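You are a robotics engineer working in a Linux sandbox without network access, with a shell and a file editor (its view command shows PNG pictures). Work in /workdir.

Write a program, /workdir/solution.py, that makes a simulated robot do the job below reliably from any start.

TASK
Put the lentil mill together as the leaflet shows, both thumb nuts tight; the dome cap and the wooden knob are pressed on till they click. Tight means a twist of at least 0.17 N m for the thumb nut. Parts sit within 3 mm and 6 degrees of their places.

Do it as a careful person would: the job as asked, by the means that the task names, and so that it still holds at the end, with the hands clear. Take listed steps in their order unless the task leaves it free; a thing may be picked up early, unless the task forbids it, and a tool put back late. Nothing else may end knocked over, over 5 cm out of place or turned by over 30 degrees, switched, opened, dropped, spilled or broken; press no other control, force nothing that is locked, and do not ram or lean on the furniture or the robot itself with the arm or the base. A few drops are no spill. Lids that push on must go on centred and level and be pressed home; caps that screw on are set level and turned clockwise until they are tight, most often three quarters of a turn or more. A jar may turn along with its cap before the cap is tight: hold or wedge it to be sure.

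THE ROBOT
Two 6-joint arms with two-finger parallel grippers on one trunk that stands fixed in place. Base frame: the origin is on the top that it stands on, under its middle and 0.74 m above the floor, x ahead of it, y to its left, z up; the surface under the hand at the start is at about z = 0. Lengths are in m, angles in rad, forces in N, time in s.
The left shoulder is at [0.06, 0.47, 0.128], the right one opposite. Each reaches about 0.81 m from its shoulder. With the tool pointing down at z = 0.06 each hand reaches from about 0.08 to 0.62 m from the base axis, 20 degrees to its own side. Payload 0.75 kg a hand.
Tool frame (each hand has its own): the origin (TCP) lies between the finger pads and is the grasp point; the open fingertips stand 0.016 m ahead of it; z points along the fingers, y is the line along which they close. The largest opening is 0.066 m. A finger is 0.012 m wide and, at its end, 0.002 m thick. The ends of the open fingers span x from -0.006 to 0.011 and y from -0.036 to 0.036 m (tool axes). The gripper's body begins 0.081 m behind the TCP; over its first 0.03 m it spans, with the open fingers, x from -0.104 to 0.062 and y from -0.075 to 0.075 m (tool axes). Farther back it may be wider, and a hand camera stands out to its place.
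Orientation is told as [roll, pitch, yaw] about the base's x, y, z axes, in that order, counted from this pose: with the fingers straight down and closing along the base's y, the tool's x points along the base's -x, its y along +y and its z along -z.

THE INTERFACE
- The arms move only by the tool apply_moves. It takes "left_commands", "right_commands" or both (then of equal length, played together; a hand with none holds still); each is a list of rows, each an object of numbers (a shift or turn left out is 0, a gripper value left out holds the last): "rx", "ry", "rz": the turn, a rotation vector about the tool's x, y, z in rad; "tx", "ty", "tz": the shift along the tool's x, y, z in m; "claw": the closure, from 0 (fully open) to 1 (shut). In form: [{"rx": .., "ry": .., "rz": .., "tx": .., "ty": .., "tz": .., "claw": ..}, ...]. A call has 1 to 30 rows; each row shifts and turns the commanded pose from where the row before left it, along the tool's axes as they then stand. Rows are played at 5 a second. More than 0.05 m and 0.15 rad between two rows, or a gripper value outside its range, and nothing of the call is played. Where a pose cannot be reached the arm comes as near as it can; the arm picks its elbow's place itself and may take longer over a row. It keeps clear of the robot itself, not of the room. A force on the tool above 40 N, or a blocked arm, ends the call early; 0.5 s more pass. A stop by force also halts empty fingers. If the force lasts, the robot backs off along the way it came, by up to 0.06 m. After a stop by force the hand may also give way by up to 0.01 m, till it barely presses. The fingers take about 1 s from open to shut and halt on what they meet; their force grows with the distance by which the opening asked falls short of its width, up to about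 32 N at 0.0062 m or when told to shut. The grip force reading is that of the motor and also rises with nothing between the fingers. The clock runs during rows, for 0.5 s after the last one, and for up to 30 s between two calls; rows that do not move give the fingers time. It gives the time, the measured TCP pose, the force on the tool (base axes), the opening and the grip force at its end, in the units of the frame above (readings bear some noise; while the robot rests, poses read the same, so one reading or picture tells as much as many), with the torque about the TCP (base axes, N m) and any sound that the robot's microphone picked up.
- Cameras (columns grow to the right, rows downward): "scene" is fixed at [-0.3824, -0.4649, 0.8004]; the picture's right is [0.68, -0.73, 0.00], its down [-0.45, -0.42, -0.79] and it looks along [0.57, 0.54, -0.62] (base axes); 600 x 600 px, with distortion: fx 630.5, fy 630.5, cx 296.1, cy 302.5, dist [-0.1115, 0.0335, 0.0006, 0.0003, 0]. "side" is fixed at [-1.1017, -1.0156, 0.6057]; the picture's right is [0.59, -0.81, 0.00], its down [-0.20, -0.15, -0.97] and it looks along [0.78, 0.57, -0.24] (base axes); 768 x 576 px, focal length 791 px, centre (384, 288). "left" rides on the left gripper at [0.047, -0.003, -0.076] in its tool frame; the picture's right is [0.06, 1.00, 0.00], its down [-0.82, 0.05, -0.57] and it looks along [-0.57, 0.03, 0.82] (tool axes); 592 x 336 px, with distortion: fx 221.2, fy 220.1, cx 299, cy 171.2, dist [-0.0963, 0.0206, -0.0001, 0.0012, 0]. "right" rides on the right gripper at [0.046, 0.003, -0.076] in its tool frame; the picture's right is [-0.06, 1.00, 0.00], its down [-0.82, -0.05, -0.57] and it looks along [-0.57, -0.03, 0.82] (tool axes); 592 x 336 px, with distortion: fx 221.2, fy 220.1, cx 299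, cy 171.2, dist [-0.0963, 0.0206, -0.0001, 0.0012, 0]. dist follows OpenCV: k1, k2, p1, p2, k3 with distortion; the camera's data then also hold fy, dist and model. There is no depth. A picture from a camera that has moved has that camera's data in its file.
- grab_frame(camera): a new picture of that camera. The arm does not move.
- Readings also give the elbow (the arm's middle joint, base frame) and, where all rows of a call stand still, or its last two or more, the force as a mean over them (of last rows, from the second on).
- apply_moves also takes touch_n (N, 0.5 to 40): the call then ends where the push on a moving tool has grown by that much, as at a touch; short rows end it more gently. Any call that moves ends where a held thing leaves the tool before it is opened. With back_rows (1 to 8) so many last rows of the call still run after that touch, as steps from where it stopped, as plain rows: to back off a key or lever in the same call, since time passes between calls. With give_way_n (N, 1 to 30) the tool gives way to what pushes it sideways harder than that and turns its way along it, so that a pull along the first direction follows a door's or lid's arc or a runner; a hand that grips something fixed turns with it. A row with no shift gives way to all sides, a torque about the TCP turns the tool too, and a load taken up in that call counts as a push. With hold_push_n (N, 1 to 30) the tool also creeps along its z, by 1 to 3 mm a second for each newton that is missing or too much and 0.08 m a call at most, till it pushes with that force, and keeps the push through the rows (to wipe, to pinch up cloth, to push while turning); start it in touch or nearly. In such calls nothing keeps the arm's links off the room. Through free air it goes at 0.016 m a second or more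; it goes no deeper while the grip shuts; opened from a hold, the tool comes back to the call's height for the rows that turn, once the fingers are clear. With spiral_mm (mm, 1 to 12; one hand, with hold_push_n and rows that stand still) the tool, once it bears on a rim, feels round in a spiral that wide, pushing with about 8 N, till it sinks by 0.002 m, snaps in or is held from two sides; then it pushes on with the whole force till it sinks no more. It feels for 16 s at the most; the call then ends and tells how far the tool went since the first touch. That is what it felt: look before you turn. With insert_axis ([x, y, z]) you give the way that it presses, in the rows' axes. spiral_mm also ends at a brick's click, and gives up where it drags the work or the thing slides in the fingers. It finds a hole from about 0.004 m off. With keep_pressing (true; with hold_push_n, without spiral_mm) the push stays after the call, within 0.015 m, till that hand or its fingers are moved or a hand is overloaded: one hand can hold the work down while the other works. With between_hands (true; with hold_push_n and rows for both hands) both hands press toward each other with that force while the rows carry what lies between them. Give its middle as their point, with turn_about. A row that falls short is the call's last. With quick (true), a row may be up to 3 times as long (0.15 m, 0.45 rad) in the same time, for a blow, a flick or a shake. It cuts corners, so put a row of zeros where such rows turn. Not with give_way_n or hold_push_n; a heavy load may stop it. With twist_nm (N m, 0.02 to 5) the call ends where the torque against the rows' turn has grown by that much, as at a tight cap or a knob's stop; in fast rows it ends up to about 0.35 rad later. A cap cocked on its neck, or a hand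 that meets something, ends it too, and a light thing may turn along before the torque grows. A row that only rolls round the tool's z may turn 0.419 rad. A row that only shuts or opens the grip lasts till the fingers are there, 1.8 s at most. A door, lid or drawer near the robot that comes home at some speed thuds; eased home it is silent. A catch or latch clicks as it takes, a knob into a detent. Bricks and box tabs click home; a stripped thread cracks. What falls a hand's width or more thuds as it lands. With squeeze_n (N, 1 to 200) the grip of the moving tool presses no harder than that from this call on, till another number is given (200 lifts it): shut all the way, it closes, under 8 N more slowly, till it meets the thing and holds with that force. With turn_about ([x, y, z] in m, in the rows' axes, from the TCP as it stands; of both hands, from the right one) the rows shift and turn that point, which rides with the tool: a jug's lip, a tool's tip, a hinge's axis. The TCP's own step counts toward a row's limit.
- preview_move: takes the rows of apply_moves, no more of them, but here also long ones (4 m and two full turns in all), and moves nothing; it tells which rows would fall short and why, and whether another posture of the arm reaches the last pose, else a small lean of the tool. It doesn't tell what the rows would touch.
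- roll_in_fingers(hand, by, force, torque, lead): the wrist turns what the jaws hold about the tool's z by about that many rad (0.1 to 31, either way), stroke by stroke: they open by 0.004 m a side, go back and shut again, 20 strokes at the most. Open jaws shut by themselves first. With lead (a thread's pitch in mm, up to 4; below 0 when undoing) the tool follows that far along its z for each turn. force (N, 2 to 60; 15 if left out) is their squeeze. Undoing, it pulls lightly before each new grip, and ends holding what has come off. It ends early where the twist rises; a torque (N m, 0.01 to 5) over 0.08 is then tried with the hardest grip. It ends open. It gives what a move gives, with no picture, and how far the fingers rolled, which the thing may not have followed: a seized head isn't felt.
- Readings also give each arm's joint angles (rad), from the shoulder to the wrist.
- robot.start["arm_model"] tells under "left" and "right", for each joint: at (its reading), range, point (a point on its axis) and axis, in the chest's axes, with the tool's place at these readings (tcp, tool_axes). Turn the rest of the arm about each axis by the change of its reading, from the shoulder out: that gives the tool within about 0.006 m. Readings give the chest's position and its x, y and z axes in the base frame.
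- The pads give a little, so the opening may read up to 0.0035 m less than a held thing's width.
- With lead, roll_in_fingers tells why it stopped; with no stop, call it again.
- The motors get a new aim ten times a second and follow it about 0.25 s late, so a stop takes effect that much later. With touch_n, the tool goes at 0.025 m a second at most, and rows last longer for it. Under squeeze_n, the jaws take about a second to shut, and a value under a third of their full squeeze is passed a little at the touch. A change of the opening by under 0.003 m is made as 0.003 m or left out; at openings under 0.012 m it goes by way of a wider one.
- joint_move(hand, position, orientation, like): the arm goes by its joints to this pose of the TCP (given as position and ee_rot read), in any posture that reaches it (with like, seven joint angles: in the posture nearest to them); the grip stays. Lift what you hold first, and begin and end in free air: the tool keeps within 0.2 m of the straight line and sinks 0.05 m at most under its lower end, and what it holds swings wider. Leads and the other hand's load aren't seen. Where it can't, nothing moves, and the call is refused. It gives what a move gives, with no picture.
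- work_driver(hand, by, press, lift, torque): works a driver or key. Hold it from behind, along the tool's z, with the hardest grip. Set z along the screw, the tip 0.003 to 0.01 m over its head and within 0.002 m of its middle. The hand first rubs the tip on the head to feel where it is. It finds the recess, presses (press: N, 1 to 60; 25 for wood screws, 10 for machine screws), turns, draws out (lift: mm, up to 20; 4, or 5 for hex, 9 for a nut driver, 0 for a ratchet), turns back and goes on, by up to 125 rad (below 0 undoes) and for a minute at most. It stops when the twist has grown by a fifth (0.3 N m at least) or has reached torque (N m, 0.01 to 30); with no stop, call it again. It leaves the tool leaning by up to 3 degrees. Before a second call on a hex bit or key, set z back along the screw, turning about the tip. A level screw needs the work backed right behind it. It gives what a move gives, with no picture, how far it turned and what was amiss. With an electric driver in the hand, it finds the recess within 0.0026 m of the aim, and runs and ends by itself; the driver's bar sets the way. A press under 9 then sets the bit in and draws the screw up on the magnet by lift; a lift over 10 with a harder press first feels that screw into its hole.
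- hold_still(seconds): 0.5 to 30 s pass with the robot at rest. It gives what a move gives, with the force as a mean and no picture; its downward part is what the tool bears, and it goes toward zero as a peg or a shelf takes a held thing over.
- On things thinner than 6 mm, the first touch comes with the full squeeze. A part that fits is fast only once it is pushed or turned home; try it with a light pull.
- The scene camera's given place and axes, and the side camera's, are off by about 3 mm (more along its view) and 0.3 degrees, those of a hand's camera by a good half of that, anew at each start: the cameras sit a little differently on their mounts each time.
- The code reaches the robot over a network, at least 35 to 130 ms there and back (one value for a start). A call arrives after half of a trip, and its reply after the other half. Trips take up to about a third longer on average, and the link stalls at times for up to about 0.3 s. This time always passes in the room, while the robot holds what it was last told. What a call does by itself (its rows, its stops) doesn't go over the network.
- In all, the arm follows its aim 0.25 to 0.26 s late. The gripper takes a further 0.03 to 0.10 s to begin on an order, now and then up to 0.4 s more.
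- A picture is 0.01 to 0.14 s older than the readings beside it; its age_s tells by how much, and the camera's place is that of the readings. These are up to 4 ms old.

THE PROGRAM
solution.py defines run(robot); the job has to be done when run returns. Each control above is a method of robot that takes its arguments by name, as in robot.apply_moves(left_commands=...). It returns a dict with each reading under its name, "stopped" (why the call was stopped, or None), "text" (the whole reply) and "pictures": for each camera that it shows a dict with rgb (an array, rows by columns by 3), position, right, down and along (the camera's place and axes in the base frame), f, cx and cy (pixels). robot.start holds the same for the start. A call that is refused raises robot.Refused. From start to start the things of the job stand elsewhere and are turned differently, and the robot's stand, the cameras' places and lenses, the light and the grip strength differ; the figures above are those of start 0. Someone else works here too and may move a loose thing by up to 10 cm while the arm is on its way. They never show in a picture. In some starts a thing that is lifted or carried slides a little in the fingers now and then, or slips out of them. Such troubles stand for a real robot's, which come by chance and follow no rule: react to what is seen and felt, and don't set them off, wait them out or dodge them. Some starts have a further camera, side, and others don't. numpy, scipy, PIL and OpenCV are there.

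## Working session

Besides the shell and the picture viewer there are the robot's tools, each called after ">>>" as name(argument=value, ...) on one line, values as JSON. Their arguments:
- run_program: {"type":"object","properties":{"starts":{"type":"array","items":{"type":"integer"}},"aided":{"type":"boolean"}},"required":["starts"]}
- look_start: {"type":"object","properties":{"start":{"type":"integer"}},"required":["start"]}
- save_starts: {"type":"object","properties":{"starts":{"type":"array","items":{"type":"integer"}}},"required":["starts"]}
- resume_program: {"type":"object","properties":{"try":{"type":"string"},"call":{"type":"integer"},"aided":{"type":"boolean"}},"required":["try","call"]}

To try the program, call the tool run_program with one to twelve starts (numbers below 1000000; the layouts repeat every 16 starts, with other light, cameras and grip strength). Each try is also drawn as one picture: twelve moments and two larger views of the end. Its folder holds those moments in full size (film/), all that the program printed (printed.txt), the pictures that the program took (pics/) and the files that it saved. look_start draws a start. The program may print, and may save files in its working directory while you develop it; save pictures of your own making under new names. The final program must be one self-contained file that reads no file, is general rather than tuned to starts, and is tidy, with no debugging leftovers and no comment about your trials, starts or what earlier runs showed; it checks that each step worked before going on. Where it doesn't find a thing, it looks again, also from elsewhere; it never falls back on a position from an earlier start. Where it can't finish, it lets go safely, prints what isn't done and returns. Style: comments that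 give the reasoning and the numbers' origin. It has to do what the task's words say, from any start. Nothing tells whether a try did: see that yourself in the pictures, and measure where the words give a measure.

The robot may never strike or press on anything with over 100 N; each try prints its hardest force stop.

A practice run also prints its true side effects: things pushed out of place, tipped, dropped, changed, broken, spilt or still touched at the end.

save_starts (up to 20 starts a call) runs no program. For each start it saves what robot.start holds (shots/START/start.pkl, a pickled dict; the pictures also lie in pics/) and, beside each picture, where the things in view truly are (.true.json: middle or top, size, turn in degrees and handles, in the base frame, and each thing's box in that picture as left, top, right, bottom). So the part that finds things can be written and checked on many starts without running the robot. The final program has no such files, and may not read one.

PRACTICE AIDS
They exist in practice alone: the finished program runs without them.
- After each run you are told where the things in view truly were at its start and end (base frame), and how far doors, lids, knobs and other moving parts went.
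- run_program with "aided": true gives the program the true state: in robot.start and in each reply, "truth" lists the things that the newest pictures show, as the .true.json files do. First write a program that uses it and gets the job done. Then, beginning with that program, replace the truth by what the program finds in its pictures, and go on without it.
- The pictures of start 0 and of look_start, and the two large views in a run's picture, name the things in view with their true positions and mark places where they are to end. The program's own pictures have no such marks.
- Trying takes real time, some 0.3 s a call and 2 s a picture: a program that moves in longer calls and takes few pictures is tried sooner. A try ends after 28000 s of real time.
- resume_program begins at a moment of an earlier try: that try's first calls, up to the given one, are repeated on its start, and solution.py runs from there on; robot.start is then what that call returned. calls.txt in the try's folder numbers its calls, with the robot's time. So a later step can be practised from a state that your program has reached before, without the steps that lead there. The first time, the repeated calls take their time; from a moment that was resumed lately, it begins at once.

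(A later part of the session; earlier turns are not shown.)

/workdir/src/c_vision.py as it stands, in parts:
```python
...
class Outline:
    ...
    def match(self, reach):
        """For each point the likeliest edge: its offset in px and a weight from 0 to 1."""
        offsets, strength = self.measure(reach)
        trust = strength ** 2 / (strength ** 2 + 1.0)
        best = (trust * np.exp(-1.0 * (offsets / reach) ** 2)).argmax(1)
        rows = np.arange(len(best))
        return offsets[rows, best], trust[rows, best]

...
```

```bash
cd /workdir && cat src/g_plan.py; ls runs | grep 041; cat runs/041_start170/dev.txt | head -90 | cut -c1-200
```

```text
# ----------------------------------------------------------------------------
# Room for the hand, and ways to hold a part
# ----------------------------------------------------------------------------

def hull_planes(corners):
    return np.unique(ConvexHull(np.array(corners) * MM).equations.round(6), axis=0)


def box_corners(x, y, z):
    return [(a, b, c) for a in x for b in y for c in z]


# Convex pieces of the gripper (mm, tool's frame; a finger's y counts outward from its pad).
FINGER_TIP = np.array([(-4, 0, 16), (8, 0, 16)]) * MM
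FINGER_SOLIDS = [hull_planes(box_corners((-4, 8), (0, 2.5), (16.5,)) + box_corners((-6, 11), (0, 5), (6,))
                             + box_corners((-22, 18), (0, 32), (-44,))),
                 hull_planes(box_corners((-22, 25), (0, 33), (-44,)) + box_corners((-27, 25), (0, 51), (-52, -81)))]
# The fingers' rail, the wrist, a bracket on one side and the camera on the other.
BODY = [box_corners((-30, 28), (-76, 76), (-80, -112)), box_corners((-34, 34), (-34, 34), (-112, -230)),
        box_corners((-106, 0), (-28, 28), (-98, -160)), box_corners((28, 66), (-20, 20), (-66, -100))]
BODY_CORNERS, BODY_SOLIDS = np.vstack(BODY) * MM, [hull_planes(corners) for corners in BODY]


def outside(planes, points):
    """At least how far the nearest of points (3 by n) lies outside a convex solid."""
    return (planes[:, :3] @ points + planes[:, 3:]).max(0).min(initial=1.0)


def room(tool, opening, points, load=None):
    """The least gap between points and the hand at tool; load is a held part's hull in the tool's frame."""
    local = tool[:3, :3].T @ (points - tool[:3, 3]).T
    local = local[:, (local[0] ** 2 + local[1] ** 2 < 0.15 ** 2) & (local[2] < (0.04 if load is None else 0.13))]
    folded = np.array([local[0], np.abs(local[1]) - opening / 2, local[2]])
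    gaps = [outside(planes, folded) for planes in FINGER_SOLIDS] + [outside(planes, local) for planes in BODY_SOLIDS]
    gaps.append(apply(tool, BODY_CORNERS)[:, 2].min())   # the table
    return min(gaps + ([] if load is None else [outside(load, local)]))


def grip_pose(hold, spin, pitch, floors=()):
    """The tool in the part's frame, with the point of hold 7 mm up from the fingertips.

    These stay above each of floors, given as a normal and a height along it, or else above that of hold.
    """
    R = hand_axes(spin, pitch)
    tool = frame(hold.point - R @ (hold.ahead, 0, 9 * MM), R)
    tips = np.vstack([FINGER_TIP + (0, side * (hold.jaws / 2 + 2.5 * MM), 0) for side in (-1, 1)])
    for normal, height in floors or [(UP, hold.floor)]:
        way = normal - R[:, 1] * (normal @ R[:, 1])   # the part stays midway between the fingers
        tool[:3, 3] += way * max(0.0, height - (apply(tool, tips) @ normal).min()) / (way @ normal)
    return tool


Grip = namedtuple('Grip', 'strain hold tool')
LEAN_COST = 3.0   # strain per rad of the hand's lean


def grips_for(kind, holds, before=UP, after=UP):
    """The grips, easiest first, for a part whose direction before points up as it is taken, and after as it is left.

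    To tip it, the hand leans half that turn one way at first, and as far the other way in the end.
    """
    grips = []
    for hold in dict.fromkeys([*holds, *[hold.snug for hold in holds]]):
        floors = [(UP, hold.floor) if up[2] > 0.95 else (up, (kind.cloud @ up).min() + 2 * MM)
                  for up in (before, after)]
        for spin in hold.spins:
            ups = np.array([before, after]) @ turn((0, 0, spin))
            askew = np.abs(ups[:, 1]).max()   # of the closing axis; it is best level
            for lean in hold.leans if askew < (0.55 if kind is CRANK else 0.2) else ():
                tool = grip_pose(hold, spin, np.arctan2(*ups.sum(0)[::2]) + lean, floors)
                strain = LEAN_COST * (abs(lean) + askew) + hold.across * abs(np.sin(spin))
                grips.append(Grip(strain + (hold.snug is not holds[0].snug) + (hold not in holds), hold, tool))
    return sorted(grips, key=lambda grip: grip.strain)


def endwise_grips(kind, up):
    """Grips across the two ends of a part on its side: one that has rolled against something may offer no others."""
    along = unit(UP - up * up[2])
    level = frame(R=np.array([np.cross(along, up), along, up]).T)
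    cloud = kind.cloud @ level[:3, :3] / MM
    strip = cloud[np.abs(cloud[:, 0] - cloud[:, 0].min() - np.ptp(cloud[:, 0]) / 2) < 8]   # what comes between the pads
    size = np.ptp(strip, axis=0)
    if abs(up[2]) > 0.9 or size[1] > 40:
        return []
    holds = Hold(strip.max(0) - (size[0] / 2, size[1] / 2, 8), size[1], cloud[:, 2].min() + 2, ALONG),
    grips = [Grip(grip.strain + 1.5, grip.hold, level @ grip.tool) for grip in grips_for(kind, holds)]
    holds[0].point = holds[0].snug.point = apply(level, holds[0].point)
    return grips


# The robot's camera post stands on the base's origin and leans back.
POST = np.array([(r * np.cos(a) - 0.2 * z, r * np.sin(a), z) for a in np.arange(0, 6.2, np.pi / 8)
                 for r, z in [(0.055, 0.02), (0.055, 0.04)] + [(0.03, z) for z in np.arange(0.06, 0.5, 0.02)]])

LEAFLET_CLOUD = np.array([np.array(LEAFLET_SIZE) * (s, y, s) for s in np.linspace(0, 1, 28)
                          for y in np.linspace(-1, 1, 35)]) * MM
MILL_CLOUD = np.vstack([MILL.cloud(), lattice((FRONT * MM, -FRONT * MM), (-0.085, 0.085), DECK * MM)])
BLOCK_CLOUD = BLOCK.cloud()
# Another job's tools and boxes lie at the right, from 0.37 m beside the mill on; none is over 0.06 m high.
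NEIGHBOURS = lattice((-0.2, 0.2), (-0.45, -0.37), 0.06, 0.015)
WALL_Y = 0.50   # the room's wall, from the mill, less a margin


class Part:
    """One of the parts. seat is where it belongs in the mill's frame, place where it is or last was."""

    def __init__(self, kind, seat):
        self.kind, self.seat, self.place = kind, seat, None
        self.state = 'missing'   # or 'loose' on the table, 'held', 'perched' on the mill but not home, 'fitted'
        self.on_stud = False     # a nut's thread has been started
        self.tumbled = False     # it may have fallen over
        self.misses = []         # where it was looked for in vain
        self.tries = []          # the grips tried since it was last in a hand: what keeps failing is avoided

    def lose(self):
        self.state, self.tumbled = 'missing', True

    @property
    def cloud(self):
        return apply(self.place, self.kind.cloud)

    def alike(self, place):
        """Of the poses that look like place, the one that is headed most like the part's own."""
        turned = yaw_of(inverse(place) @ self.place)
        return place @ frame(yaw=turned - wrap(turned, 2 * np.pi / self.kind.fold) if self.kind.fold else turned)


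class Bench:
    """What stands where, and how the arms get about among it."""

    def __init__(self, robot):
        self.robot, self.rig = robot, Rig(robot.start)
        self.arms = self.left, self.right = [Arm(robot, side, self.rig) for side in SIDES]
        self.parts, self.leaflet, self.block = [Part(*step) for step in STEPS], None, None

    def part(self, kind):
        return next(part for part in self.parts if part.kind is kind)

    def those(self, *states):
        return [part for part in self.parts if part.state in states]

    def unseen_height(self):
        """How high the parts stand whose places are not known."""
        return max([0.0] + [part.kind.top(rest) + 0.005 for part in self.those('missing') for rest in part.kind.rests])

    def clutter(self, without=None, more=()):
        """Points on everything but the part without, which has room around it even among the neighbours."""
        neighbours = apply(self.rig.mill, NEIGHBOURS)
        if without is not None and without.state == 'loose':
            neighbours = neighbours[cKDTree(without.cloud[:, :2]).query(neighbours[:, :2])[0] > 0.03]
        clouds = [apply(self.rig.mill, MILL_CLOUD), neighbours, POST, *more]
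        clouds += [part.cloud for part in self.those('loose', 'perched', 'fitted') if part is not without]
        if self.leaflet is not None:
            clouds.append(apply(self.leaflet, LEAFLET_CLOUD))
        if self.block is not None:
            clouds.append(apply(self.block, BLOCK_CLOUD))
        return np.vstack(clouds)

    def off_wall(self, arm, q, tool):
        """The upper arm (0.3 m long, some 0.06 by 0.1 m thick) leans back toward the wall when the hand is near."""
        elbow = arm.chain.shoulder[1] + (0.3 * np.sin(-q[1]) + 0.03) * np.sin(q[0]) + 0.05 * abs(np.cos(q[0]))
        return self.rig.mill[1, 3] + WALL_Y - max(elbow, apply(tool, BODY_CORNERS)[:, 1].max() + 0.005)

    def strain(self, arm, tool, opening, clutter, rise):
        """How ill a pose suits, with a straight way up by rise: 0 at best, infinite if it can't be had."""
        q, above = arm.rough(tool), arm.rough(lifted(tool, rise))
        if q is None or above is None or min(self.off_wall(arm, q, tool), self.off_wall(arm, above, tool)) < 0:
            return np.inf
        # What lies lower than the fingertips is no matter.
        clutter = clutter[clutter[:, 2] > apply(tool, FINGER_TIP)[:, 2].min() - 1.2 * MM]
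        gaps = 1.0
        for share in (0, 0.5, 1):
            gaps = min(gaps, room(lifted(tool, rise * share), opening, clutter))
            if gaps < 1.5 * MM:
                return np.inf
        return 3 * max(0.0, 1 - gaps / 0.009) ** 2 + 0.02 * q[5] ** 4 + 5 * max(0.0, 0.8 - above[2])

    def cruising(self, arm, q):
        """A posture high over everything, near the readings q."""
        x, y, _ = arm.chain.shoulder
        reach = np.clip(np.hypot(*(self.rig.tool(arm.side, q)[:2, 3] - (x, y))), 0.35, 0.46)
        return np.r_[q[0], arm.rough(frame((x + reach, y, 0.25), hand_axes()))[1:5], q[5]]

    def route(self, arm, goal, opening):
        """Stops (joint readings) on a free way to the readings goal."""
        clutter, load = self.clutter(), None
        if arm.held:
            corners = apply(arm.grip, arm.held.kind.cloud)
            load = ConvexHull(corners).equations

        def freedom(q):
            tool = self.rig.tool(arm.side, q)
            low = apply(tool, corners if arm.held else FINGER_TIP)[:, 2].min() - self.unseen_height()
            return min(room(tool, opening, clutter, load), low, self.off_wall(arm, q, tool) + 0.02)

        def detours(q):
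            up = arm.rough(lifted(self.rig.tool(arm.side, q), 0.04))
            high = self.cruising(arm, q)
            return [way for way in ([], [up], [high], [up, high]) if all(stop is not None for stop in way)]

        ends = [(self.rig.tool(arm.side, q)[:3, 3], freedom(q)) for q in (arm.q, goal)]
        ways = [out + back[::-1] + [goal] for out in detours(arm.q) for back in detours(goal)]
        best = (-np.inf, None)
        for way in sorted(ways, key=lambda way: np.abs(np.diff([arm.q] + way, axis=0))[:, :3].sum() + 0.01 * len(way)):
            spare = np.inf
            for a, b in zip([arm.q] + way, way):
                for q in np.linspace(a, b, 2 + int(np.abs(b - a).max() / 0.04))[1:]:
                    if spare > best[0]:
                        # 20 mm all the way, but near an end no more than there is at that end.
                        at = self.rig.tool(arm.side, q)[:3, 3]
                        wanted = min([0.02] + [free - 0.002 + 0.2 * np.linalg.norm(at - end) for end, free in ends])
                        spare = min(spare, freedom(q) - wanted)
            if spare >= 0:
                return way
            best = max(best, (spare, way), key=lambda pair: pair[0])
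        log('   tight route', best[0] * 1e3)  # DEV
        if best[0] < -0.012:
            raise Trouble('no free way for the hand')
        return best[1]

    def travel(self, arm, tool, width=None):
        goal = tool if tool.ndim == 1 else arm.need(tool)
        with suppress(self.robot.Refused):   # at the very edge of its reach
            arm.anchor()
        arm.swing(self.route(arm, goal, max(arm.opening, width or 0)), width=width)

    def make_way(self, arm):
        """Sends the other arm home."""
        other = self.right if arm is self.left else self.left
        if np.abs(other.q - other.home).max() > 0.05:
            self.travel(other, other.home)

    def rise_clear(self, arm):
        """Draws the hand, and what it holds, straight up from among the things beside it."""
        tool, clutter = arm.pose, self.clutter()
        lowest = np.vstack([FINGER_TIP] + ([apply(arm.grip, arm.held.kind.cloud)] if arm.held else []))
        beside = clutter[np.hypot(*(clutter[:, :2] - tool[:2, 3]).T) < 0.04, 2]
        rise = min(0.12, beside.max(initial=self.unseen_height()) + 0.012 - apply(tool, lowest)[:, 2].min())
        while rise > 0.002 and arm.rough(lifted(tool, rise), 0.0) is None:
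            rise -= 0.01
        if rise > 0.002:
            arm.glide(lifted(tool, rise), rest=0)
041_start165
041_start166
041_start167
041_start168
041_start169
041_start170
041_start171
041_start172
041_start173
041_start174
041_start175
041_start176
room mill (0.677555272316751, 975, array([346.6,  62.8,  -0.7]))
room leaflet (0.8689560229421428, 240, array([523.9, 148.4,  -0.1]))
   #2 mill 0.7 916 [ -3.8   6.7  -2.8 -12.   -1.   21.9] 
   #3 mill 0.72 762 [ 1.9  0.5  1.6  3.6 -4.1 -3.1] 
   #4 mill 0.66 949 [ 0.6  0.6 -0.3  2.  -2.3  0.3] 
   #5 mill 0.69 879 [-0.1 -0.1 -0.3  0.1  0.2  0.4] 
   #6 mill 0.66 804 [-0.5 -0.7  0.1 -2.7 -1.1 -0.6] 
   #7 mill 0.76 839 [ 0.4  0.3 -0.6 -0.6 -2.9 -1.5] 
   #8 mill 0.59 719 [  1.9 -25.9   2.2 -59.4 -23.4 -16.2] 
   #9 mill 0.67 732 [  3.3   3.8   0.4  -1.5 -12.    0.9] 
   #10 mill 0.64 867 [ 0.1 -3.4  3.6  1.5 -9.5 -3.5] 
   #11 mill 0.59 926 [-0.4  1.1 -0.5  1.1  3.5  0. ] 
   #12 mill 0.55 731 [-0.7 -0.5  0.2 -2.3  2.1  0.4] 
   #13 mill 0.58 704 [-0.1 -1.   0.  -7.5  0.3  2.7] 
   #14 mill 0.61 784 [-0.3 -0.   0.5  3.4  8.  -0.2] 
   #15 mill 0.63 751 [-0.5  0.2  0.1 -3.   4.   0.4] 
   #16 mill 0.6 714 [-0.2 -0.8 -0.  -3.7  6.4 -2.8] 
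   #17 mill 0.64 668 [-0.3  0.   0.3  1.2  5.1 -0.1] 
leaflet 12 [ -8.9 -11.9  -8.2  -9.1 -10.8  -8.9 -10.   -5.5  -7.2  -8.2  -9.2  -7.7]
rig [-0.9 -0.2  0.6  0.2  3.2  0.8] [ 1.2 -0.5  0.2 -0.9 -0.3  2.4] [337.2  74.2  -0. ] [515. 157.]
   CHECK flour drawer missing 53
STEP flour drawer missing 1 80.5
   search 16 ['flour drawer', 'ring burr', 'hopper', 'mill crank'] [('cone burr', 62, 29, 100)]
   tour left [320. 420.] 0.783 6.991
   search 17 ['flour drawer', 'ring burr', 'mill crank'] [('cone burr', 62, 29, 100)]
   tour right [ 260. -240.] 0.6 6.101
   search 18 ['flour drawer', 'ring burr', 'mill crank'] [('cone burr', 62, 29, 100)]
   tour right [ 140. -180.] 0.56 5.516
   search 19 ['flour drawer'] [('ring burr', 78, 18, 100), ('cone burr', 62, 29, 100)]
   tour right [ 500. -240.] 0.538 4.93
   search 20 ['flour drawer'] [('ring burr', 78, 18, 100), ('cone burr', 62, 29, 100)]
   tour left [440. 420.] 0.401 4.339
   search 21 ['flour drawer'] [('ring burr', 78, 18, 100), ('cone burr', 62, 29, 100)]
   tour left [200. 180.] 0.469 3.824
   search 22 [] [('ring burr', 78, 18, 100), ('flour drawer', 48, 48, 100), ('cone burr', 62, 29, 100)]
   search 23 [] [('flour drawer', 48, 48, 100), ('cone burr', 62, 29, 100)]
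   search 24 [] [('cone burr', 62, 29, 100)]
   search 25 [] []
found 25 ring(126,-55)0.76/1.0 hopper(313,395)0.62/0.4 spindle(379,-69)0.55/1.0 crank(208,-182)0.54/0.5 drawer(156,147)0.45/1.2 nut(268,-113)0.71/0.8 cone(384,-140)0.69/1.1 collar(367,255)0.65/0.7 kno
   CHECK flour drawer loose 90
ROUND flour drawer loose 2 192.3
  shift thumb nut left [ 0.  0. 15.] 0.024 0.042 0.358 [240. -60.]
   #27 loose 0.64 146 [252.8  38.5   2. ] 0  T[261, 36, 8] 21 0
   arrive [ 0.2 -0.   1. ] [ 1.2  0.1 -4.8]
   opening 21.9 23.7 33.0
   #28 held 0.62 86 [252.9  39.4   1.5] 0 [-0.   0.3  0.5  0.4 -0.  -0.3] T[261, 37, 8] 19 0
   #29 held 0.64 86 [241.5 -57.9  29. ] -89 [-0.2 -0.1  0.2 -0.4 -0.4  0. ] T[248, -60, 35] -70 0
   set down [-1.  -0.9 -1.8 -1.7  1.3 -1. ]
   CHECK flour drawer loose 106
ROUND flour drawer loose 3 222.9
  shift dome cap right [0. 0. 6.] 0.017 0.035 0.464 [200. -20.]
   #30 loose 0.65 104 [212.1  47.2  -0.8] 0  T[219, 45, 7] 161 0
   #31 loose 0.68 105 [212.3  47.1  -0.5] 0  T[219, 45, 7] 161 0
   arrive [-0.2 -0.3 -0.4] [-3.9  1.8  1.8]
   opening 15.6 17.0 33.3
   #32 held 0.65 55 [211.4  48.7  -0.5] 0 [ 1.   1.7 -0.5  0.3  0.4  0.5] T[218, 46, 7] 160 0
   #33 held 0.59 60 [198.6 -18.1  18.3] 30 [ 0.2  0.3  0.2 -0.  -0.9 -0. ] T[205, -20, 25] -170 1
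   set down [ 0.1  0.8 -0.2  6.4 -2.5  3.6]
   CHECK flour drawer loose 124
ROUND flour drawer loose 4 251.4
  shift flour drawer left [19.  0. 20.] 0.056 0.066 1.627 [183.5 108.5]
   #34 loose 0.58 373 [155.3 147.1   0.3] 83  T[168, 179, 19] -7 0
   arrive [ 0.2 -1.7  2.4] [-5.9 -1.3 -1.1]
   arrive [ 0.3  0.1 -0. ] [ 1.3 -0.4  0.8]
   opening 54.9 56.2 32.9
   SLID 0.355 1
   #35 held 0.48 339 [154.9 147.    0.3] 83 [ 1.6  0.4  0.  -3.6  2.   2.4] T[168, 179, 19] -7 0
   #36 held 0.56 339 [180.8 109.2  27.3] -60 [ 0.2 -0.  -0.4  0.2  4.3 -3.3] T[206, 79, 45] -150 0
   set down [ 0.2  0.9 -6.1  3.9  1.2 -2.1]
   CHECK flour drawer loose 142
ROUND flour drawer loose 5 282.5
  plan flour drawer 0.557 [array([ -5.7, -59.9]), array([-5.7,  0.3])]
   #37 loose 0.27 353 [232.1  27.4   6.1] 120  T[207, 78, 29] -150 16
TROUBLE the flour drawer is not where it was ['advance:2903', 'fetch:2808', 'take:2218']
ROUND flour drawer missing 6 284.9
   search 0 ['flour drawer'] []
   tour left [200. 120.] 32.688 34.744
   search 1 ['flour drawer'] []
   tour left [200. 120.] 11.459 22.389
   search 2 ['flour drawer'] [('wooden knob', 45, 66, 100)]
   tour left [200. 180.] 5.77 16.5
   search 3 ['flour drawer'] [('wooden knob', 45, 66, 100)]
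   tour left [200.  60.] 3.206 12.829
   search 4 ['flour drawer'] [('dome cap', 49, 91, 100), ('wooden knob', 33, 95, 100)]
   tour left [200. 180.] 1.63 11.125
   search 5 ['flour drawer', 'wooden knob'] [('dome cap', 48, 103, 100)]
   tour left [200.  60.] 0.966 10.072
   search 6 ['flour drawer', 'wooden knob'] [('dome cap', 49, 133, 100)]
   tour left [260. 420.] 0.835 9.154
   search 7 ['flour drawer', 'wooden knob'] [('dome cap', 49, 133, 100)]
```

```bash
cd /workdir && python3 - <<'E'
import glob,re
rows=[]
for f in sorted(glob.glob('runs/0[23][0-9]_*/dev.txt')+glob.glob('runs/04*_*/dev.txt')):
    L=open(f).read().split('\n')
    kind=None
    for i,l in enumerate(L):
        if l.startswith('  shift') or l.startswith('  plan'): kind=' '.join(l.split()[1:3])
        m=re.match(r'\s+set down \[(.*)\]',l)
        if m:
            v=[float(x) for x in m.group(1).split()]
            rows.append((v[2],f.split('/')[1],kind,v,L[i-1][:110]))
rows.sort()
print(len(rows))
for r in rows[:25]: print(r)
import numpy as np
z=np.array([r[0] for r in rows]); print(np.percentile(z,[1,5,25,50,75,95,99]))
E
cat src/f_arm.py
```

```text
755
(-17.7, '041_start169', 'spindle 1.694', [-8.1, 13.0, -17.7, 56.1, 32.3, -0.4], '   #45 held 0.21 330 [262.4  98.2  41.1] 1 [ -1.2  -0.5   0.2   0.7   1.5 -24.6] T[260, 99, 64] -87 4')
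(-10.3, '039_start160', 'spindle right', [-0.8, -2.7, -10.3, -16.5, 16.0, -9.8], '   #44 held 0.69 204 [ 202.  -121.8   38.2] -90 [  0.6  -0.   -0.6  -0.1   9.5 -15.3] T[204, -120, 80] 91 1')
(-8.4, '041_start169', 'mill crank', [0.8, -0.4, -8.4, 1.2, 1.8, 3.0], '   #151 held 0.42 223 [165.2 267.1  34.7] -60 [  0.   -0.  -10.7   2.3 148.2  -2.9] T[179, 239, 43] -60 9')
(-6.4, '023_start44', 'cone burr', [1.3, -0.7, -6.4, -4.7, -1.3, 1.8], '   #53 held 0.67 120 [219.7  41.   31.9] 0 [-0.1  0.   0.  -0.5 -1.1 -5.4] T[213, 42, 40] -90 1')
(-6.1, '041_start170', 'flour drawer', [0.2, 0.9, -6.1, 3.9, 1.2, -2.1], '   #36 held 0.56 339 [180.8 109.2  27.3] -60 [ 0.2 -0.  -0.4  0.2  4.3 -3.3] T[206, 79, 45] -150 0')
(-4.9, '030_start90', 'flour drawer', [-1.2, 5.0, -4.9, 14.8, 6.5, 6.1], '   #72 held 0.16 286 [182.6 224.2  22.7] -60 [ 0.4 -0.1 -0.  -0.2 -2.4 -0.6] T[215, 185, 62] 30 37')
(-4.9, '030_start90', 'flour drawer', [-0.6, 4.5, -4.9, 16.0, 6.4, 3.2], '   #85 held 0.16 286 [182.1 226.   22.3] -60 [ 0.9 -0.   0.1 -0.   0.6  2.4] T[215, 186, 62] 30 37')
(-4.6, '038_start152', 'thumb nut', [0.9, 4.7, -4.6, 15.4, -4.7, 1.0], '   #89 held 0.66 79 [136.5  53.5  30.4] -121 [  3.4   0.    2.9  -0.1 295.8  -2. ] T[141, 57, 34] 129 2')
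(-4.5, '030_start90', 'flour drawer', [-1.4, 4.3, -4.5, 14.4, 6.9, 0.9], '   #48 held 0.17 286 [182.1 225.8  22.1] -60 [ 0.3 -0.   0.2 -0.5 -7.5 -3.8] T[215, 187, 62] 30 38')
(-4.5, '030_start90', 'flour drawer', [-0.1, 4.2, -4.5, 11.4, 1.0, -0.3], '   #91 held 0.14 286 [182.3 225.5  22.4] -60 [  0.2  -0.1   0.3   0.3   5.  -12. ] T[215, 187, 63] 30 38')
(-4.2, '030_start90', 'flour drawer', [-1.1, 4.4, -4.2, 15.1, 6.4, 1.0], '   #78 held 0.14 275 [181.9 225.8  23.5] -59 [ 0.5 -0.1 -0.  -0.2  3.4 -9.4] T[214, 187, 63] 30 37')
(-4.0, '040_start157', 'mill crank', [-0.3, -1.8, -4.0, -1.4, -1.1, 1.9], '   #5 held 0.62 115 [179.1 132.1  42.5] -89 [ 2.   0.  -3.1 -0.2  3.7  6.8] T[184, 164, 31] 91 170')
(-3.9, '037_start137', 'dome cap', [-1.9, 0.4, -3.9, 1.1, 2.6, 0.6], '   #85 held 0.46 52 [219.9  40.8  32.8] 60 [ 0.4 -0.4  0.3 -0.2 -1.5  0.1] T[217, 42, 38] -173 1')
(-3.8, '030_start90', 'flour drawer', [-1.9, 5.7, -3.8, 17.7, 10.4, 3.9], '   #60 held 0.15 286 [182.3 225.9  22.8] -60 [ 0.3  0.2 -0.   0.   0.3 -1.7] T[215, 186, 62] 30 37')
(-3.6, '027_start60', 'flour drawer', [0.4, -1.2, -3.6, 1.0, -1.1, -0.9], '   #37 held 0.48 139 [179.  134.3  26.3] -89 [ 0.2 -0.3 -0.1 -0.5 -2.4 -4.5] T[174, 104, 41] -180 3')
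(-3.6, '031_start98', 'ring burr', [3.1, 0.7, -3.6, 4.3, -1.9, -3.7], '   #31 held 0.6 280 [195.7 -40.5  18.5] 90 [-0.1 -0.1  0.2  0.7 -5.1  1.6] T[200, -39, 28] 0 1')
(-3.6, '038_start152', 'thumb nut', [0.5, -0.6, -3.6, 2.4, 2.0, -2.7], '   #82 held 0.7 65 [159.  131.3  41.3] 60 [ 0.   0.   0.1  0.3 -0.   0.2] T[167, 138, 37] -31 89')
(-3.5, '030_start90', 'flour drawer', [-0.7, 4.2, -3.5, 13.2, 4.6, 4.7], '   #54 held 0.13 287 [182.1 225.6  22.8] -60 [ 0.1 -0.1  0.1  0.   4.8 -7.3] T[215, 187, 63] 30 37')
(-3.4, '030_start90', 'flour drawer', [-0.8, 5.7, -3.4, 15.6, 6.9, 1.8], '   #66 held 0.15 286 [182.9 225.3  22.5] -60 [0.2 0.1 0.2 0.4 2.1 7.5] T[215, 186, 62] 30 37')
(-3.3, '037_start134', 'mill crank', [0.3, -0.1, -3.3, -5.3, 0.7, -3.9], '   #86 held 0.6 174 [163.   68.3  30.3] -60 [ 0.1 -0.  -0.   1.1  1.7 -2. ] T[179, 41, 42] -60 1')
(-3.1, '030_start90', 'flour drawer', [-0.4, 4.6, -3.1, 14.0, 3.7, 7.2], '   #42 held 0.13 286 [181.2 227.3  22.3] -60 [ 0.6  0.2  0.5  1.1  0.8 -2.3] T[214, 187, 61] 29 34')
(-3.1, '038_start152', 'thumb nut', [0.3, -0.8, -3.1, -9.3, 2.9, -1.4], '   #95 held 0.71 79 [200.9 138.5  20.6] -89 [-0.  -0.1 -0.  -0.1  0.5 -1.9] T[205, 138, 25] 29 1')
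(-3.0, '030_start84', 'dome cap', [-1.3, 2.1, -3.0, 12.3, 3.2, -2.1], '   #88 held 0.61 47 [222.5 159.7  26. ] -60 [-0.2  0.2 -0.   0.1  0.5 -1.4] T[215, 162, 35] -57 10')
(-2.9, '037_start136', 'wooden knob', [0.3, 0.2, -2.9, 2.7, 1.8, -0.8], '   #25 held 0.64 101 [217.6  61.1  26.8] -60 [ 0.1 -0.   0.4  0.7  2.7  0.1] T[219, 59, 38] 131 1')
(-2.8, '041_start168', 'wooden knob', [1.2, -1.1, -2.8, -2.3, 4.0, 0.1], '   #24 held 0.68 100 [216.8  60.5  26.7] -60 [ 0.1 -0.1  0.3  0.7  2.3  0.1] T[217, 58, 38] 131 1')
[-4.546 -2.2   -1.1   -0.5    0.     1.1    1.938]


# ----------------------------------------------------------------------------
# Moving an arm
# ----------------------------------------------------------------------------

class Trouble(Exception):
    """A step did not go as it should."""


class NotFound(Trouble):
    """A whole search was in vain."""


# A moving joint trails its aim by BAND (rad) for its friction, and by DROOP per N m of the arm's weight.
BAND = np.array([5.0, 11.0, 8.0, 2.5, 2.5, 5.0]) * 1e-3
DROOP = np.array([0.0, 2.8, 2.7, 10.0, 10.0, 0.0]) * 1e-3


class Arm:
    """One arm. Goals are true poses; aim is the commanded pose, in the terms of the readings."""

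    def __init__(self, robot, side, rig):
        self.robot, self.side, self.rig, self.chain = robot, side, rig, rig.chains[side]
        self.heard = ''   # the sounds since it was last cleared
        self.note(robot.start)
        self.held = self.hold = self.grip = None   # the part in the fingers, how it is held, its pose in tool axes
        self.trim = self.droop(self.q)   # what the aim needs beyond the friction, learnt on the spot
        self.lose_aim()
        # Out of the other arm's way and the cameras', the hand high in front of its own shoulder.
        self.home = self.need(frame((0.36, 0.96 * self.chain.shoulder[1], 0.27), hand_axes()))
        self.blank = Shot(robot.start['pictures'][side])   # tells what the camera would show from elsewhere
        self.blank.mask_fingers(inverse(rig.mounts[side]), FULL_OPENING)

    def note(self, reply):
        self.reply = reply
        joints = read_joints(reply, self.side)
        # The pose is read with more digits than the joints are.
        q = self.chain.solve(read_pose(reply, self.side), joints)
        self.q = q if q is not None and np.abs(q - joints).max() < 0.02 else joints
        self.opening = reply[self.side + '_opening']
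        self.force = np.array(reply[self.side + '_wrist_force'], float)  # DEV
        self.twist = reply[self.side + '_torque'][2]
        self.listen(reply)

    def listen(self, reply):
        self.heard += reply.get('text', '').partition('heard:')[2].partition('\n')[0]

    @property
    def pose(self):
        return self.rig.tool(self.side, self.q)

    def droop(self, q):
        return -DROOP * self.rig.sag_rows(self.side, q).sum(1)

    def rough(self, goal, margin=0.04):
        """Readings for a true pose, good to a millimetre or two, or None within margin (rad) of out of reach."""
        wrist = 1 if goal[2, 2] < -0.3 else -1   # a level hand has its wrist bent upward
        q = self.chain.outline(goal, wrist)
        if q is None:
            return None
        q -= self.rig.errors(self.side)[:6]
        low, high = self.chain.range.T
        # The arm is straight at an elbow reading of 0.2; near that it is too weak outward.
        # It would meet the robot's body turned inward by over 1.345, or with the elbow folded to 2.6.
        good = q[0] < 1.335 - margin and 0.3 + 3 * margin < q[2] < 2.56 - margin
        good = good and abs(q[3]) < 1.7 and wrist * q[4] > 0.15
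        return q if good and (q > low + 0.01 + margin).all() and (q < high - 0.01 - margin).all() else None

    def readings(self, goal, near):
        """The exact readings for a true pose, from those of a pose near it."""
        offsets = self.rig.offsets(self.side, near)
        q = self.chain.solve(goal, near + offsets)
        if q is None:
            raise Trouble('a pose is out of reach')
        return q - offsets

    def need(self, goal):
        """The exact readings for a true pose that the arm may take."""
        q = self.rough(goal, 0.0)
        if q is None:
            raise Trouble('a pose is out of reach')
        return self.readings(goal, q)

    def play(self, path, width=None, **options):
        """Sends the aim through path (joint readings), one row each."""
        for first in range(0, len(path), 30):
            rows, aim = [], self.aim
            for q in path[first:first + 30]:
                step = gap(inverse(aim) @ self.chain.forward(q), np.eye(4))
                if abs(step[5]) > 0.15:
                    step[:5] = 0   # only a pure roll may be that long
                row = dict(zip(('tx', 'ty', 'tz', 'rx', 'ry', 'rz'), map(float, step)))
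                if width is not None:
                    row['claw'] = float(np.clip(1 - width / FULL_OPENING, 0, 1))
                rows.append(row)
                aim = aim @ nudge(np.eye(4), step)
            self.note(self.robot.apply_moves(**{self.side + '_commands': rows}, **options))
            self.aim, self.aim_q = aim, q
            log_move(self, path[first:first + 30], width)  # DEV
            if self.reply['stopped'] or 'out of reach' in self.reply['text']:
                self.lose_aim()
                if 'twist_nm' in options and any(why in self.reply['text'] for why in ('torque grew', 'left the tool')):
                    return   # a nut has come to its seat, or the fingers slip round it
                raise Trouble(self.reply['stopped'] or 'a move fell short')

    def lose_aim(self):
        """After a call that ended early: the aim is then the measured pose."""
        self.aim_q, self.aim = self.q, self.chain.forward(self.q)

    def anchor(self, goal=None):
        """Rows only shift the aim, and their sum drifts; a joint move, in free air, sets it outright."""
        q = self.q if goal is None else goal
        q = q + self.droop(q)
        aim = self.chain.forward(q)
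        angles = Rotation.from_matrix(aim[:3, :3] @ HAND_DOWN).as_euler('xyz')
        self.note(self.robot.joint_move(hand=self.side, position=aim[:3, 3].tolist(), orientation=angles.tolist(),
                                        like=np.insert(q, 2, 0.0).tolist()))
        self.aim, self.aim_q, self.trim = aim, q, self.droop(q)

    def pace(self, path, speed):
        """Rows along a path of joint readings: at most speed (m/s), eased at both ends."""
        path = np.array(path)
        poses = [self.chain.forward(q) for q in path]
        steps = np.array([gap(b, a) for a, b in zip(poses, poses[1:])])
        # In rows: 5 a second, each turning 0.12 rad at most (the limit is 0.15).
        length = np.r_[0, np.cumsum(np.maximum(np.linalg.norm(steps[:, :3], axis=1) / (speed / 5),
                                               np.linalg.norm(steps[:, 3:], axis=1) / 0.12) + 1e-9)]
        whole = max(1, int(np.ceil(length[-1])))
        shares = np.cumsum([0.5] + [1.0] * (whole - 1) + [0.35, 0.15] if whole > 1 else [0.7, 0.3])
        return np.array([np.interp(shares / shares[-1] * length[-1], length, column) for column in path.T]).T

    def swing(self, stops, speed=0.2, width=None):
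        """Goes through the readings in stops, in straight lines of the joints."""
        corners = [self.aim_q] + [q + self.droop(q) for q in stops]
        path = np.vstack([corners[0]] + [np.linspace(a, b, 12)[1:] for a, b in zip(corners, corners[1:])])
        self.trim = self.droop(stops[-1])
        self.play(list(self.pace(path, speed)) + [path[-1]] * 2, width)

    def line(self, start, goal):
        """The readings along a straight line between two true poses; start is near where the tool is."""
        step = gap(goal, start)
        count = 2 + int(np.linalg.norm(step[:3]) / 0.01 + np.linalg.norm(step[3:]) / 0.1)
        path = [self.q]
        for share in np.linspace(0, 1, count)[:-1]:
            path.append(self.readings(nudge(start, share * step), path[-1]))
        path = np.array(path[1:] + [self.need(goal)])
        if np.abs(np.diff(path, axis=0)).max() > 1:
            raise Trouble('a line leads across the end of the wrist\'s range')
        return path

    def glide(self, goal, speed=0.05, start=None, width=None, rest=1):
        """Goes straight to goal. Each joint's aim leads by its friction, so that all set off together."""
        path = self.line(self.pose if start is None else start, goal)
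        rows = self.pace(path, speed)
        heading = np.diff(np.vstack([path[0], rows]), axis=0) / np.linalg.norm(
            np.diff(np.vstack([path[0], rows]), axis=0), axis=1, keepdims=True).clip(1e-9)
        # A joint that has next to no way to go gets no lead, and stays where it sticks.
        lead = BAND * np.clip(heading * np.linalg.norm(path[-1] - path[0]) / 0.002, -1, 1)
        rows = list(rows + lead + self.trim)
        if np.linalg.norm(gap(self.chain.forward(rows[0]), self.aim)[3:]) > 0.14:
            rows = list(self.pace([self.aim_q, rows[0]], speed)) + rows[1:]   # too long a turn for one row
        self.play(rows + rows[-1:] * rest, width)

    def arrive(self, goal, back, tolerance=1.6 * MM):
        """Glides to goal; if it ends too far off, it backs away by back and comes in again with a better aim."""
        self.glide(goal)
        for _ in range(3):
            miss = self.miss(goal, (0, 0, 0.01))
            log('   arrive', miss * 1e3, gap(goal, self.pose)[3:] * 1e3)  # DEV
            if np.abs(miss).max() < tolerance:
                break
            if np.abs(miss).max() > 0.008:   # friction alone leaves 4 mm at most
                self.glide(nudge(self.pose, np.r_[2 * back, 0, 0, 0]))
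                raise Trouble('something is in the fingers\' way')
            self.trim += 0.7 * (self.need(goal) - self.q).clip(-0.012, 0.012)
            self.glide(nudge(goal, np.r_[back, 0, 0, 0]), rest=0)
            self.glide(goal)

    def miss(self, goal, point):
        """Where point (tool's frame) should be, less where it is."""
        return apply(goal, point) - apply(self.pose, point)

    def settle(self, goal, point, tolerance):
        """Brings point (tool's frame) sideways within tolerance of where goal has it.

        Sticking joints cannot make tiny steps, but they repeat a longer one well. So the arm backs off
        upward and comes in again the same way, with its last miss added to the aim.
        """
        q = self.need(goal)
        rising = np.sign(self.chain.jacobian(q)[1][2])
        away = np.where([0, 1, 1, 0, 0, 0], rising, 1.0)
        for attempt in range(10):
            far, near = q + self.trim + away * (BAND + 0.008), q + self.trim - away * BAND
            first = list(self.pace([self.aim_q, far], 0.08))
            self.play(first + [far + (near - far) * s for s in (0.5, 0.7, 0.85, 1.0, 1.0)] + [near + away * BAND / 2])
            miss = self.miss(goal, point)
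            log('   settle', attempt, miss * 1e3)  # DEV
            self.trim += (q - self.q).clip(-0.015, 0.015) / (1.2 + 0.6 * attempt)
            # Its stops scatter by a millimetre, so the longer it tries, the more will do.
            if np.hypot(*miss[:2]) < tolerance + 0.1 * MM * attempt and abs(miss[2]) < (2 + 0.5 * attempt) * MM:
                return

    def dip(self, depth, speed=0.015):
        """Lowers (or raises) the tool by the shoulder alone: level with the shoulder, that is straight down,
        and the other joints stay stuck just where they were set."""
        rate = self.chain.jacobian(self.q)[1][2, 1]
        start, end = self.aim_q.copy(), self.aim_q.copy()
        start[1] = self.q[1] + self.trim[1] - np.sign(rate * depth) * BAND[1]
        end[1] = start[1] - depth / rate
        self.play(list(np.linspace(start, end, 2 + int(abs(depth) / speed * 5))[1:]) + [end])

    def ease(self, rise):
        """Raises the tool from a push, when its aim is unsure by 10 mm: in small steps, till the readings show it."""
        goal, step = self.pose[2, 3] + rise, np.array([0, 0.0025 / self.chain.jacobian(self.q)[1][2, 1], 0, 0, 0, 0])
        for _ in range(12):
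            if self.pose[2, 3] < goal - 0.001:
                self.play([self.aim_q + step])

    def poise(self, goal, point, drop, tolerance):
        """Sets the tool where a dip by drop will bring it to goal."""
        q = self.need(goal)
        q[1] += drop / self.chain.jacobian(q)[1][2, 1]
        hover = self.rig.tool(self.side, q)
        miss = self.miss(hover, point)
        if np.hypot(*miss[:2]) > tolerance or abs(miss[2]) > 0.0025 or np.abs(gap(hover, self.pose)[3:]).max() > 0.015:
            self.settle(hover, point, tolerance)

    def feel(self, push, spiral):
        """Lets the robot rub the held part round on a rim (spiral, in mm) and push it in where it sinks."""
        self.note(self.robot.apply_moves(**{self.side + '_commands': [{}] * 5}, hold_push_n=push, spiral_mm=spiral,
                                         insert_axis=(-self.aim[2, :3]).tolist()))
        log('   felt', brief(self).split('left tool went')[-1])  # DEV
        self.lose_aim()

    def roll(self, wrist, step=0.4, **options):
        """Turns the last joint alone, to the reading wrist."""
        end = np.r_[self.aim_q[:5], wrist]
        self.play(list(np.linspace(self.aim_q, end, 2 + int(abs(wrist - self.aim_q[5]) / step))[1:]) + [end], **options)

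    def relax(self):
        """Takes any push off, so that the hand stays where it is when the fingers open."""
        self.play([self.q + self.trim])

    def fingers(self, width, squeeze=200):
        self.play([self.aim_q] * 3, width, squeeze_n=squeeze)

    def look(self):
        reply = self.robot.grab_frame(camera=self.side)
        self.listen(reply)
        shot = Shot(reply['pictures'][self.side])
        shot.truth = note_truth(reply)  # DEV
        q = self.chain.solve(shot.pose @ inverse(self.rig.mounts[self.side]), self.q)
        self.q = self.q if q is None else q
        shot.side, shot.q, shot.opening = self.side, self.q, self.opening
        self.rig.place(shot)
        return shot
```

```bash
cd /workdir && export PYTHONPATH=/workdir:$PYTHONPATH OPENBLAS_NUM_THREADS=1; cat rp.py; cat build.sh; grep -n "search\|found\|TROUBLE\|DROPPED" runs/041_start174/dev.txt | cut -c1-170 | head -60; ls -t tmp | head -20
```

```text
"offline replay of a search after a drop: rp.py RUN [index of DROPPED/anchor line]"
from lib2 import *
import lib2,time,re
lib2.keep=lambda *a,**k:None
lib2.log_found=lambda c,s:None
lib2.log_sight=lambda *a,**k:None
KINDS={k.name:k for k,_ in STEPS}
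def tilt(p): return round(np.degrees(np.arccos(np.clip(p[2,2],-1,1))))
def state(run,which=-1,anchor='   DROPPED'):
    L=open(f'runs/{run}/dev.txt').read().split('\n');i=[n for n,l in enumerate(L) if l.startswith(anchor)][which]
    nc=sum(l.startswith('   CHECK') for l in L[:i]);d=loadall(f'runs/{run}/states.pkl')[nc-1]
    last=max(int(m) for l in L[:i] for m in re.findall(r'^   #(\d+) ',l))
    class Rb: start=d['start'];Refused=IOError
    job=Job(Rb);job.rig.__dict__.update(d['rig']);job.__dict__.update(d['job'])
    for p,x in zip(job.parts,d['parts']): p.seat,p.place,p.state,p.on_stud,p.tumbled=x
    part=(job.those('held') or [None])[0]
    m=re.match(r'   DROPPED (.*) \[(.*)\]',L[i])
    if m:
        part=part or next(p for p in job.those('loose') if p.kind.name==m[1]);part.place=frame(np.array(m[2].split(),float)*MM)
    if part is None: part=next(p for p in job.parts if p.kind.name in L[i]);part.state='missing'
    else: part.lose()
    S=[]
    with open(f'runs/{run}/shots.pkl','rb') as f:
        while len(S)<32:
            try: x=pickle.load(f)
            except EOFError: break
            if x['number']>last and x['tag']=='tour': S.append(mkshot(x))
            elif S: break
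    return job,part,S
def replay(run,which=-1,anchor='   DROPPED',verbose=False):
    job,part,S=state(run,which,anchor);used=[]
    T=[t for s in S for t in s.truth if t['name']==part.kind.name]
    y=min((0.07,0.12,0.17),key=lambda y:abs(y-job.rig.mill[1,3]));off=(job.rig.mill[:3,3]-(0.345,y,0))*(1,1,0)
    def tour(w,s):
        for x in S:
            if x not in used: used.append(x);yield x
    def close(p,n):
        s=sorted(S,key=lambda s:-job.sharpness(s,s.pose,p[None])[0])[n]
        return None if s in used else (used.append(s) or s)
    job.tour,job.close_look=tour,close;LL=[]
    def choose(leads,*a): LL[:]=leads;return Job.choose(job,leads,*a)
    job.choose=choose;t0=time.time()
    try: job.search([])
    except Trouble: pass
    mid=lambda p:(lambda cl:(cl.min(0)+cl.max(0))/2)(apply(p,part.kind.cloud))
    def err(p): return min((round(np.linalg.norm(mid(p)-t['centre']-off)*1e3),t['tilt']) for t in T)
    print(run,part.kind.name,part.state=='loose' and (tilt(part.place),err(part.place)),len(used),round(time.time()-t0),'s',
      sorted({(round(l.score,2),round(l.weight,1),tilt(l.place),err(l.place)[0]) for l in LL if l.sign and l.kind is part.kind},reverse=True)[:7 if verbose else 4],flush=True)
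    return job,part,S,LL
if __name__=='__main__':
    for a in sys.argv[1:]:
        r,*w=a.split(':');replay(r,int(w[0]) if w else -1,*w[1:],verbose=True)
#!/bin/sh
cat src/[a-y]_*.py devlog.py $1 > solution.py
22:   search 15 ['hopper', 'thumb nut', 'mill crank', 'dome cap', 'wooden knob'] [('flour drawer', 62, 7, 100), ('cone burr', 76, 27, 100), ('spacer collar', 70, 23, 100)
24:   search 16 ['hopper', 'mill crank', 'wooden knob'] [('flour drawer', 62, 7, 100), ('cone burr', 76, 27, 100), ('spacer collar', 70, 23, 100), ('dome cap', 43, 22, 10
26:   search 17 ['mill crank', 'dome cap', 'wooden knob'] [('hopper', 71, 8, 100), ('cone burr', 76, 27, 100)]
28:   search 18 ['mill crank'] [('hopper', 71, 8, 100)]
30:   search 19 ['mill crank'] [('hopper', 71, 8, 100)]
32:   search 20 ['mill crank'] []
34:   search 21 ['mill crank'] []
36:   search 22 ['mill crank'] []
38:   search 23 ['mill crank'] []
40:   search 24 ['mill crank'] []
42:   search 25 ['mill crank'] []
44:   search 26 ['mill crank'] []
46:   search 27 ['mill crank'] []
48:   search 28 ['mill crank'] []
50:   search 29 ['mill crank'] []
52:   search 30 ['mill crank'] []
54:   search 31 ['mill crank'] []
56:   search 32 ['mill crank'] []
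58:   search 33 [] [('mill crank', 44, 100, 99)]
59:   search 34 ['mill crank'] []
61:   search 35 ['mill crank'] []
63:   search 36 ['mill crank'] []
65:   search 37 ['mill crank'] []
67:   search 38 ['mill crank'] []
69:   search 39 ['mill crank'] []
71:   search 40 ['mill crank'] []
73:   search 41 ['mill crank'] []
75:   search 42 ['mill crank'] []
77:   search 43 ['mill crank'] []
79:   search 44 ['mill crank'] []
81:TROUBLE the mill crank is not to be found ['advance:2895', 'search:1943']
83:   search 0 ['mill crank'] []
85:   search 1 [] [('mill crank', 46, 41, -98)]
86:   search 2 ['mill crank'] []
88:   search 3 ['mill crank'] []
90:   search 4 ['mill crank'] []
92:   search 5 ['mill crank'] []
94:   search 6 [] [('mill crank', 41, 240, 99)]
95:   search 7 [] []
96:found 7 drawer(174,269)0.70/0.4 ring(203,74)0.70/0.4 hopper(240,432)0.70/0.4 spindle(465,-53)0.63/1.2 crank(554,-155)0.45/3.2 cone(225,-62)0.70/0.4 nut(335,278)0.70/0.
131:TROUBLE stopped in row 7 (left hand): the held thing left the tool; the commanded pose is now the measured one ['advance:2890', 'slide_in:2402', 'travel:1453', 'swing
133:   DROPPED flour drawer [198.9 120.1  31.8]
134:   search 0 ['flour drawer'] []
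136:   search 1 [] [('flour drawer', 66, 45, 100), ('cone burr', 75, 15, 100)]
137:   search 2 [] [('flour drawer', 63, 116, 100), ('cone burr', 75, 15, 100)]
138:   search 3 [] [('cone burr', 75, 15, 100)]
139:   search 4 [] []
140:found 4 spindle(465,-53)0.70/0.4 hopper(240,432)0.70/0.4 crank(554,-155)0.70/0.4 ring(221,21)0.68/1.2 drawer(194,125)0.63/1.9 nut(335,278)0.70/0.4 nut(422,385)0.70/0.
407:TROUBLE the mill crank is not where it was ['advance:2903', 'fetch:2804', 'shift:2758', 'take:2218']
409:   search 0 ['mill crank'] []
411:   search 1 [] [('mill crank', 53, 45, 100)]
412:   search 2 ['mill crank'] []
414:   search 3 ['mill crank'] []
416:   search 4 ['mill crank'] []
418:   search 5 ['mill crank'] []
420:   search 6 ['mill crank'] []
422:   search 7 ['mill crank'] []
424:   search 8 ['mill crank'] []
426:   search 9 ['mill crank'] []
428:   search 10 ['mill crank'] []
o2.txt
d8.py
o1.txt
d7.py
e.py
h.py
a.png
d6.py
d5.py
d4.py
d3.py
d2.py
d1.py
s3.py
s2.py
s1.py
h1.py
c2.py
c1.py
long.py
```

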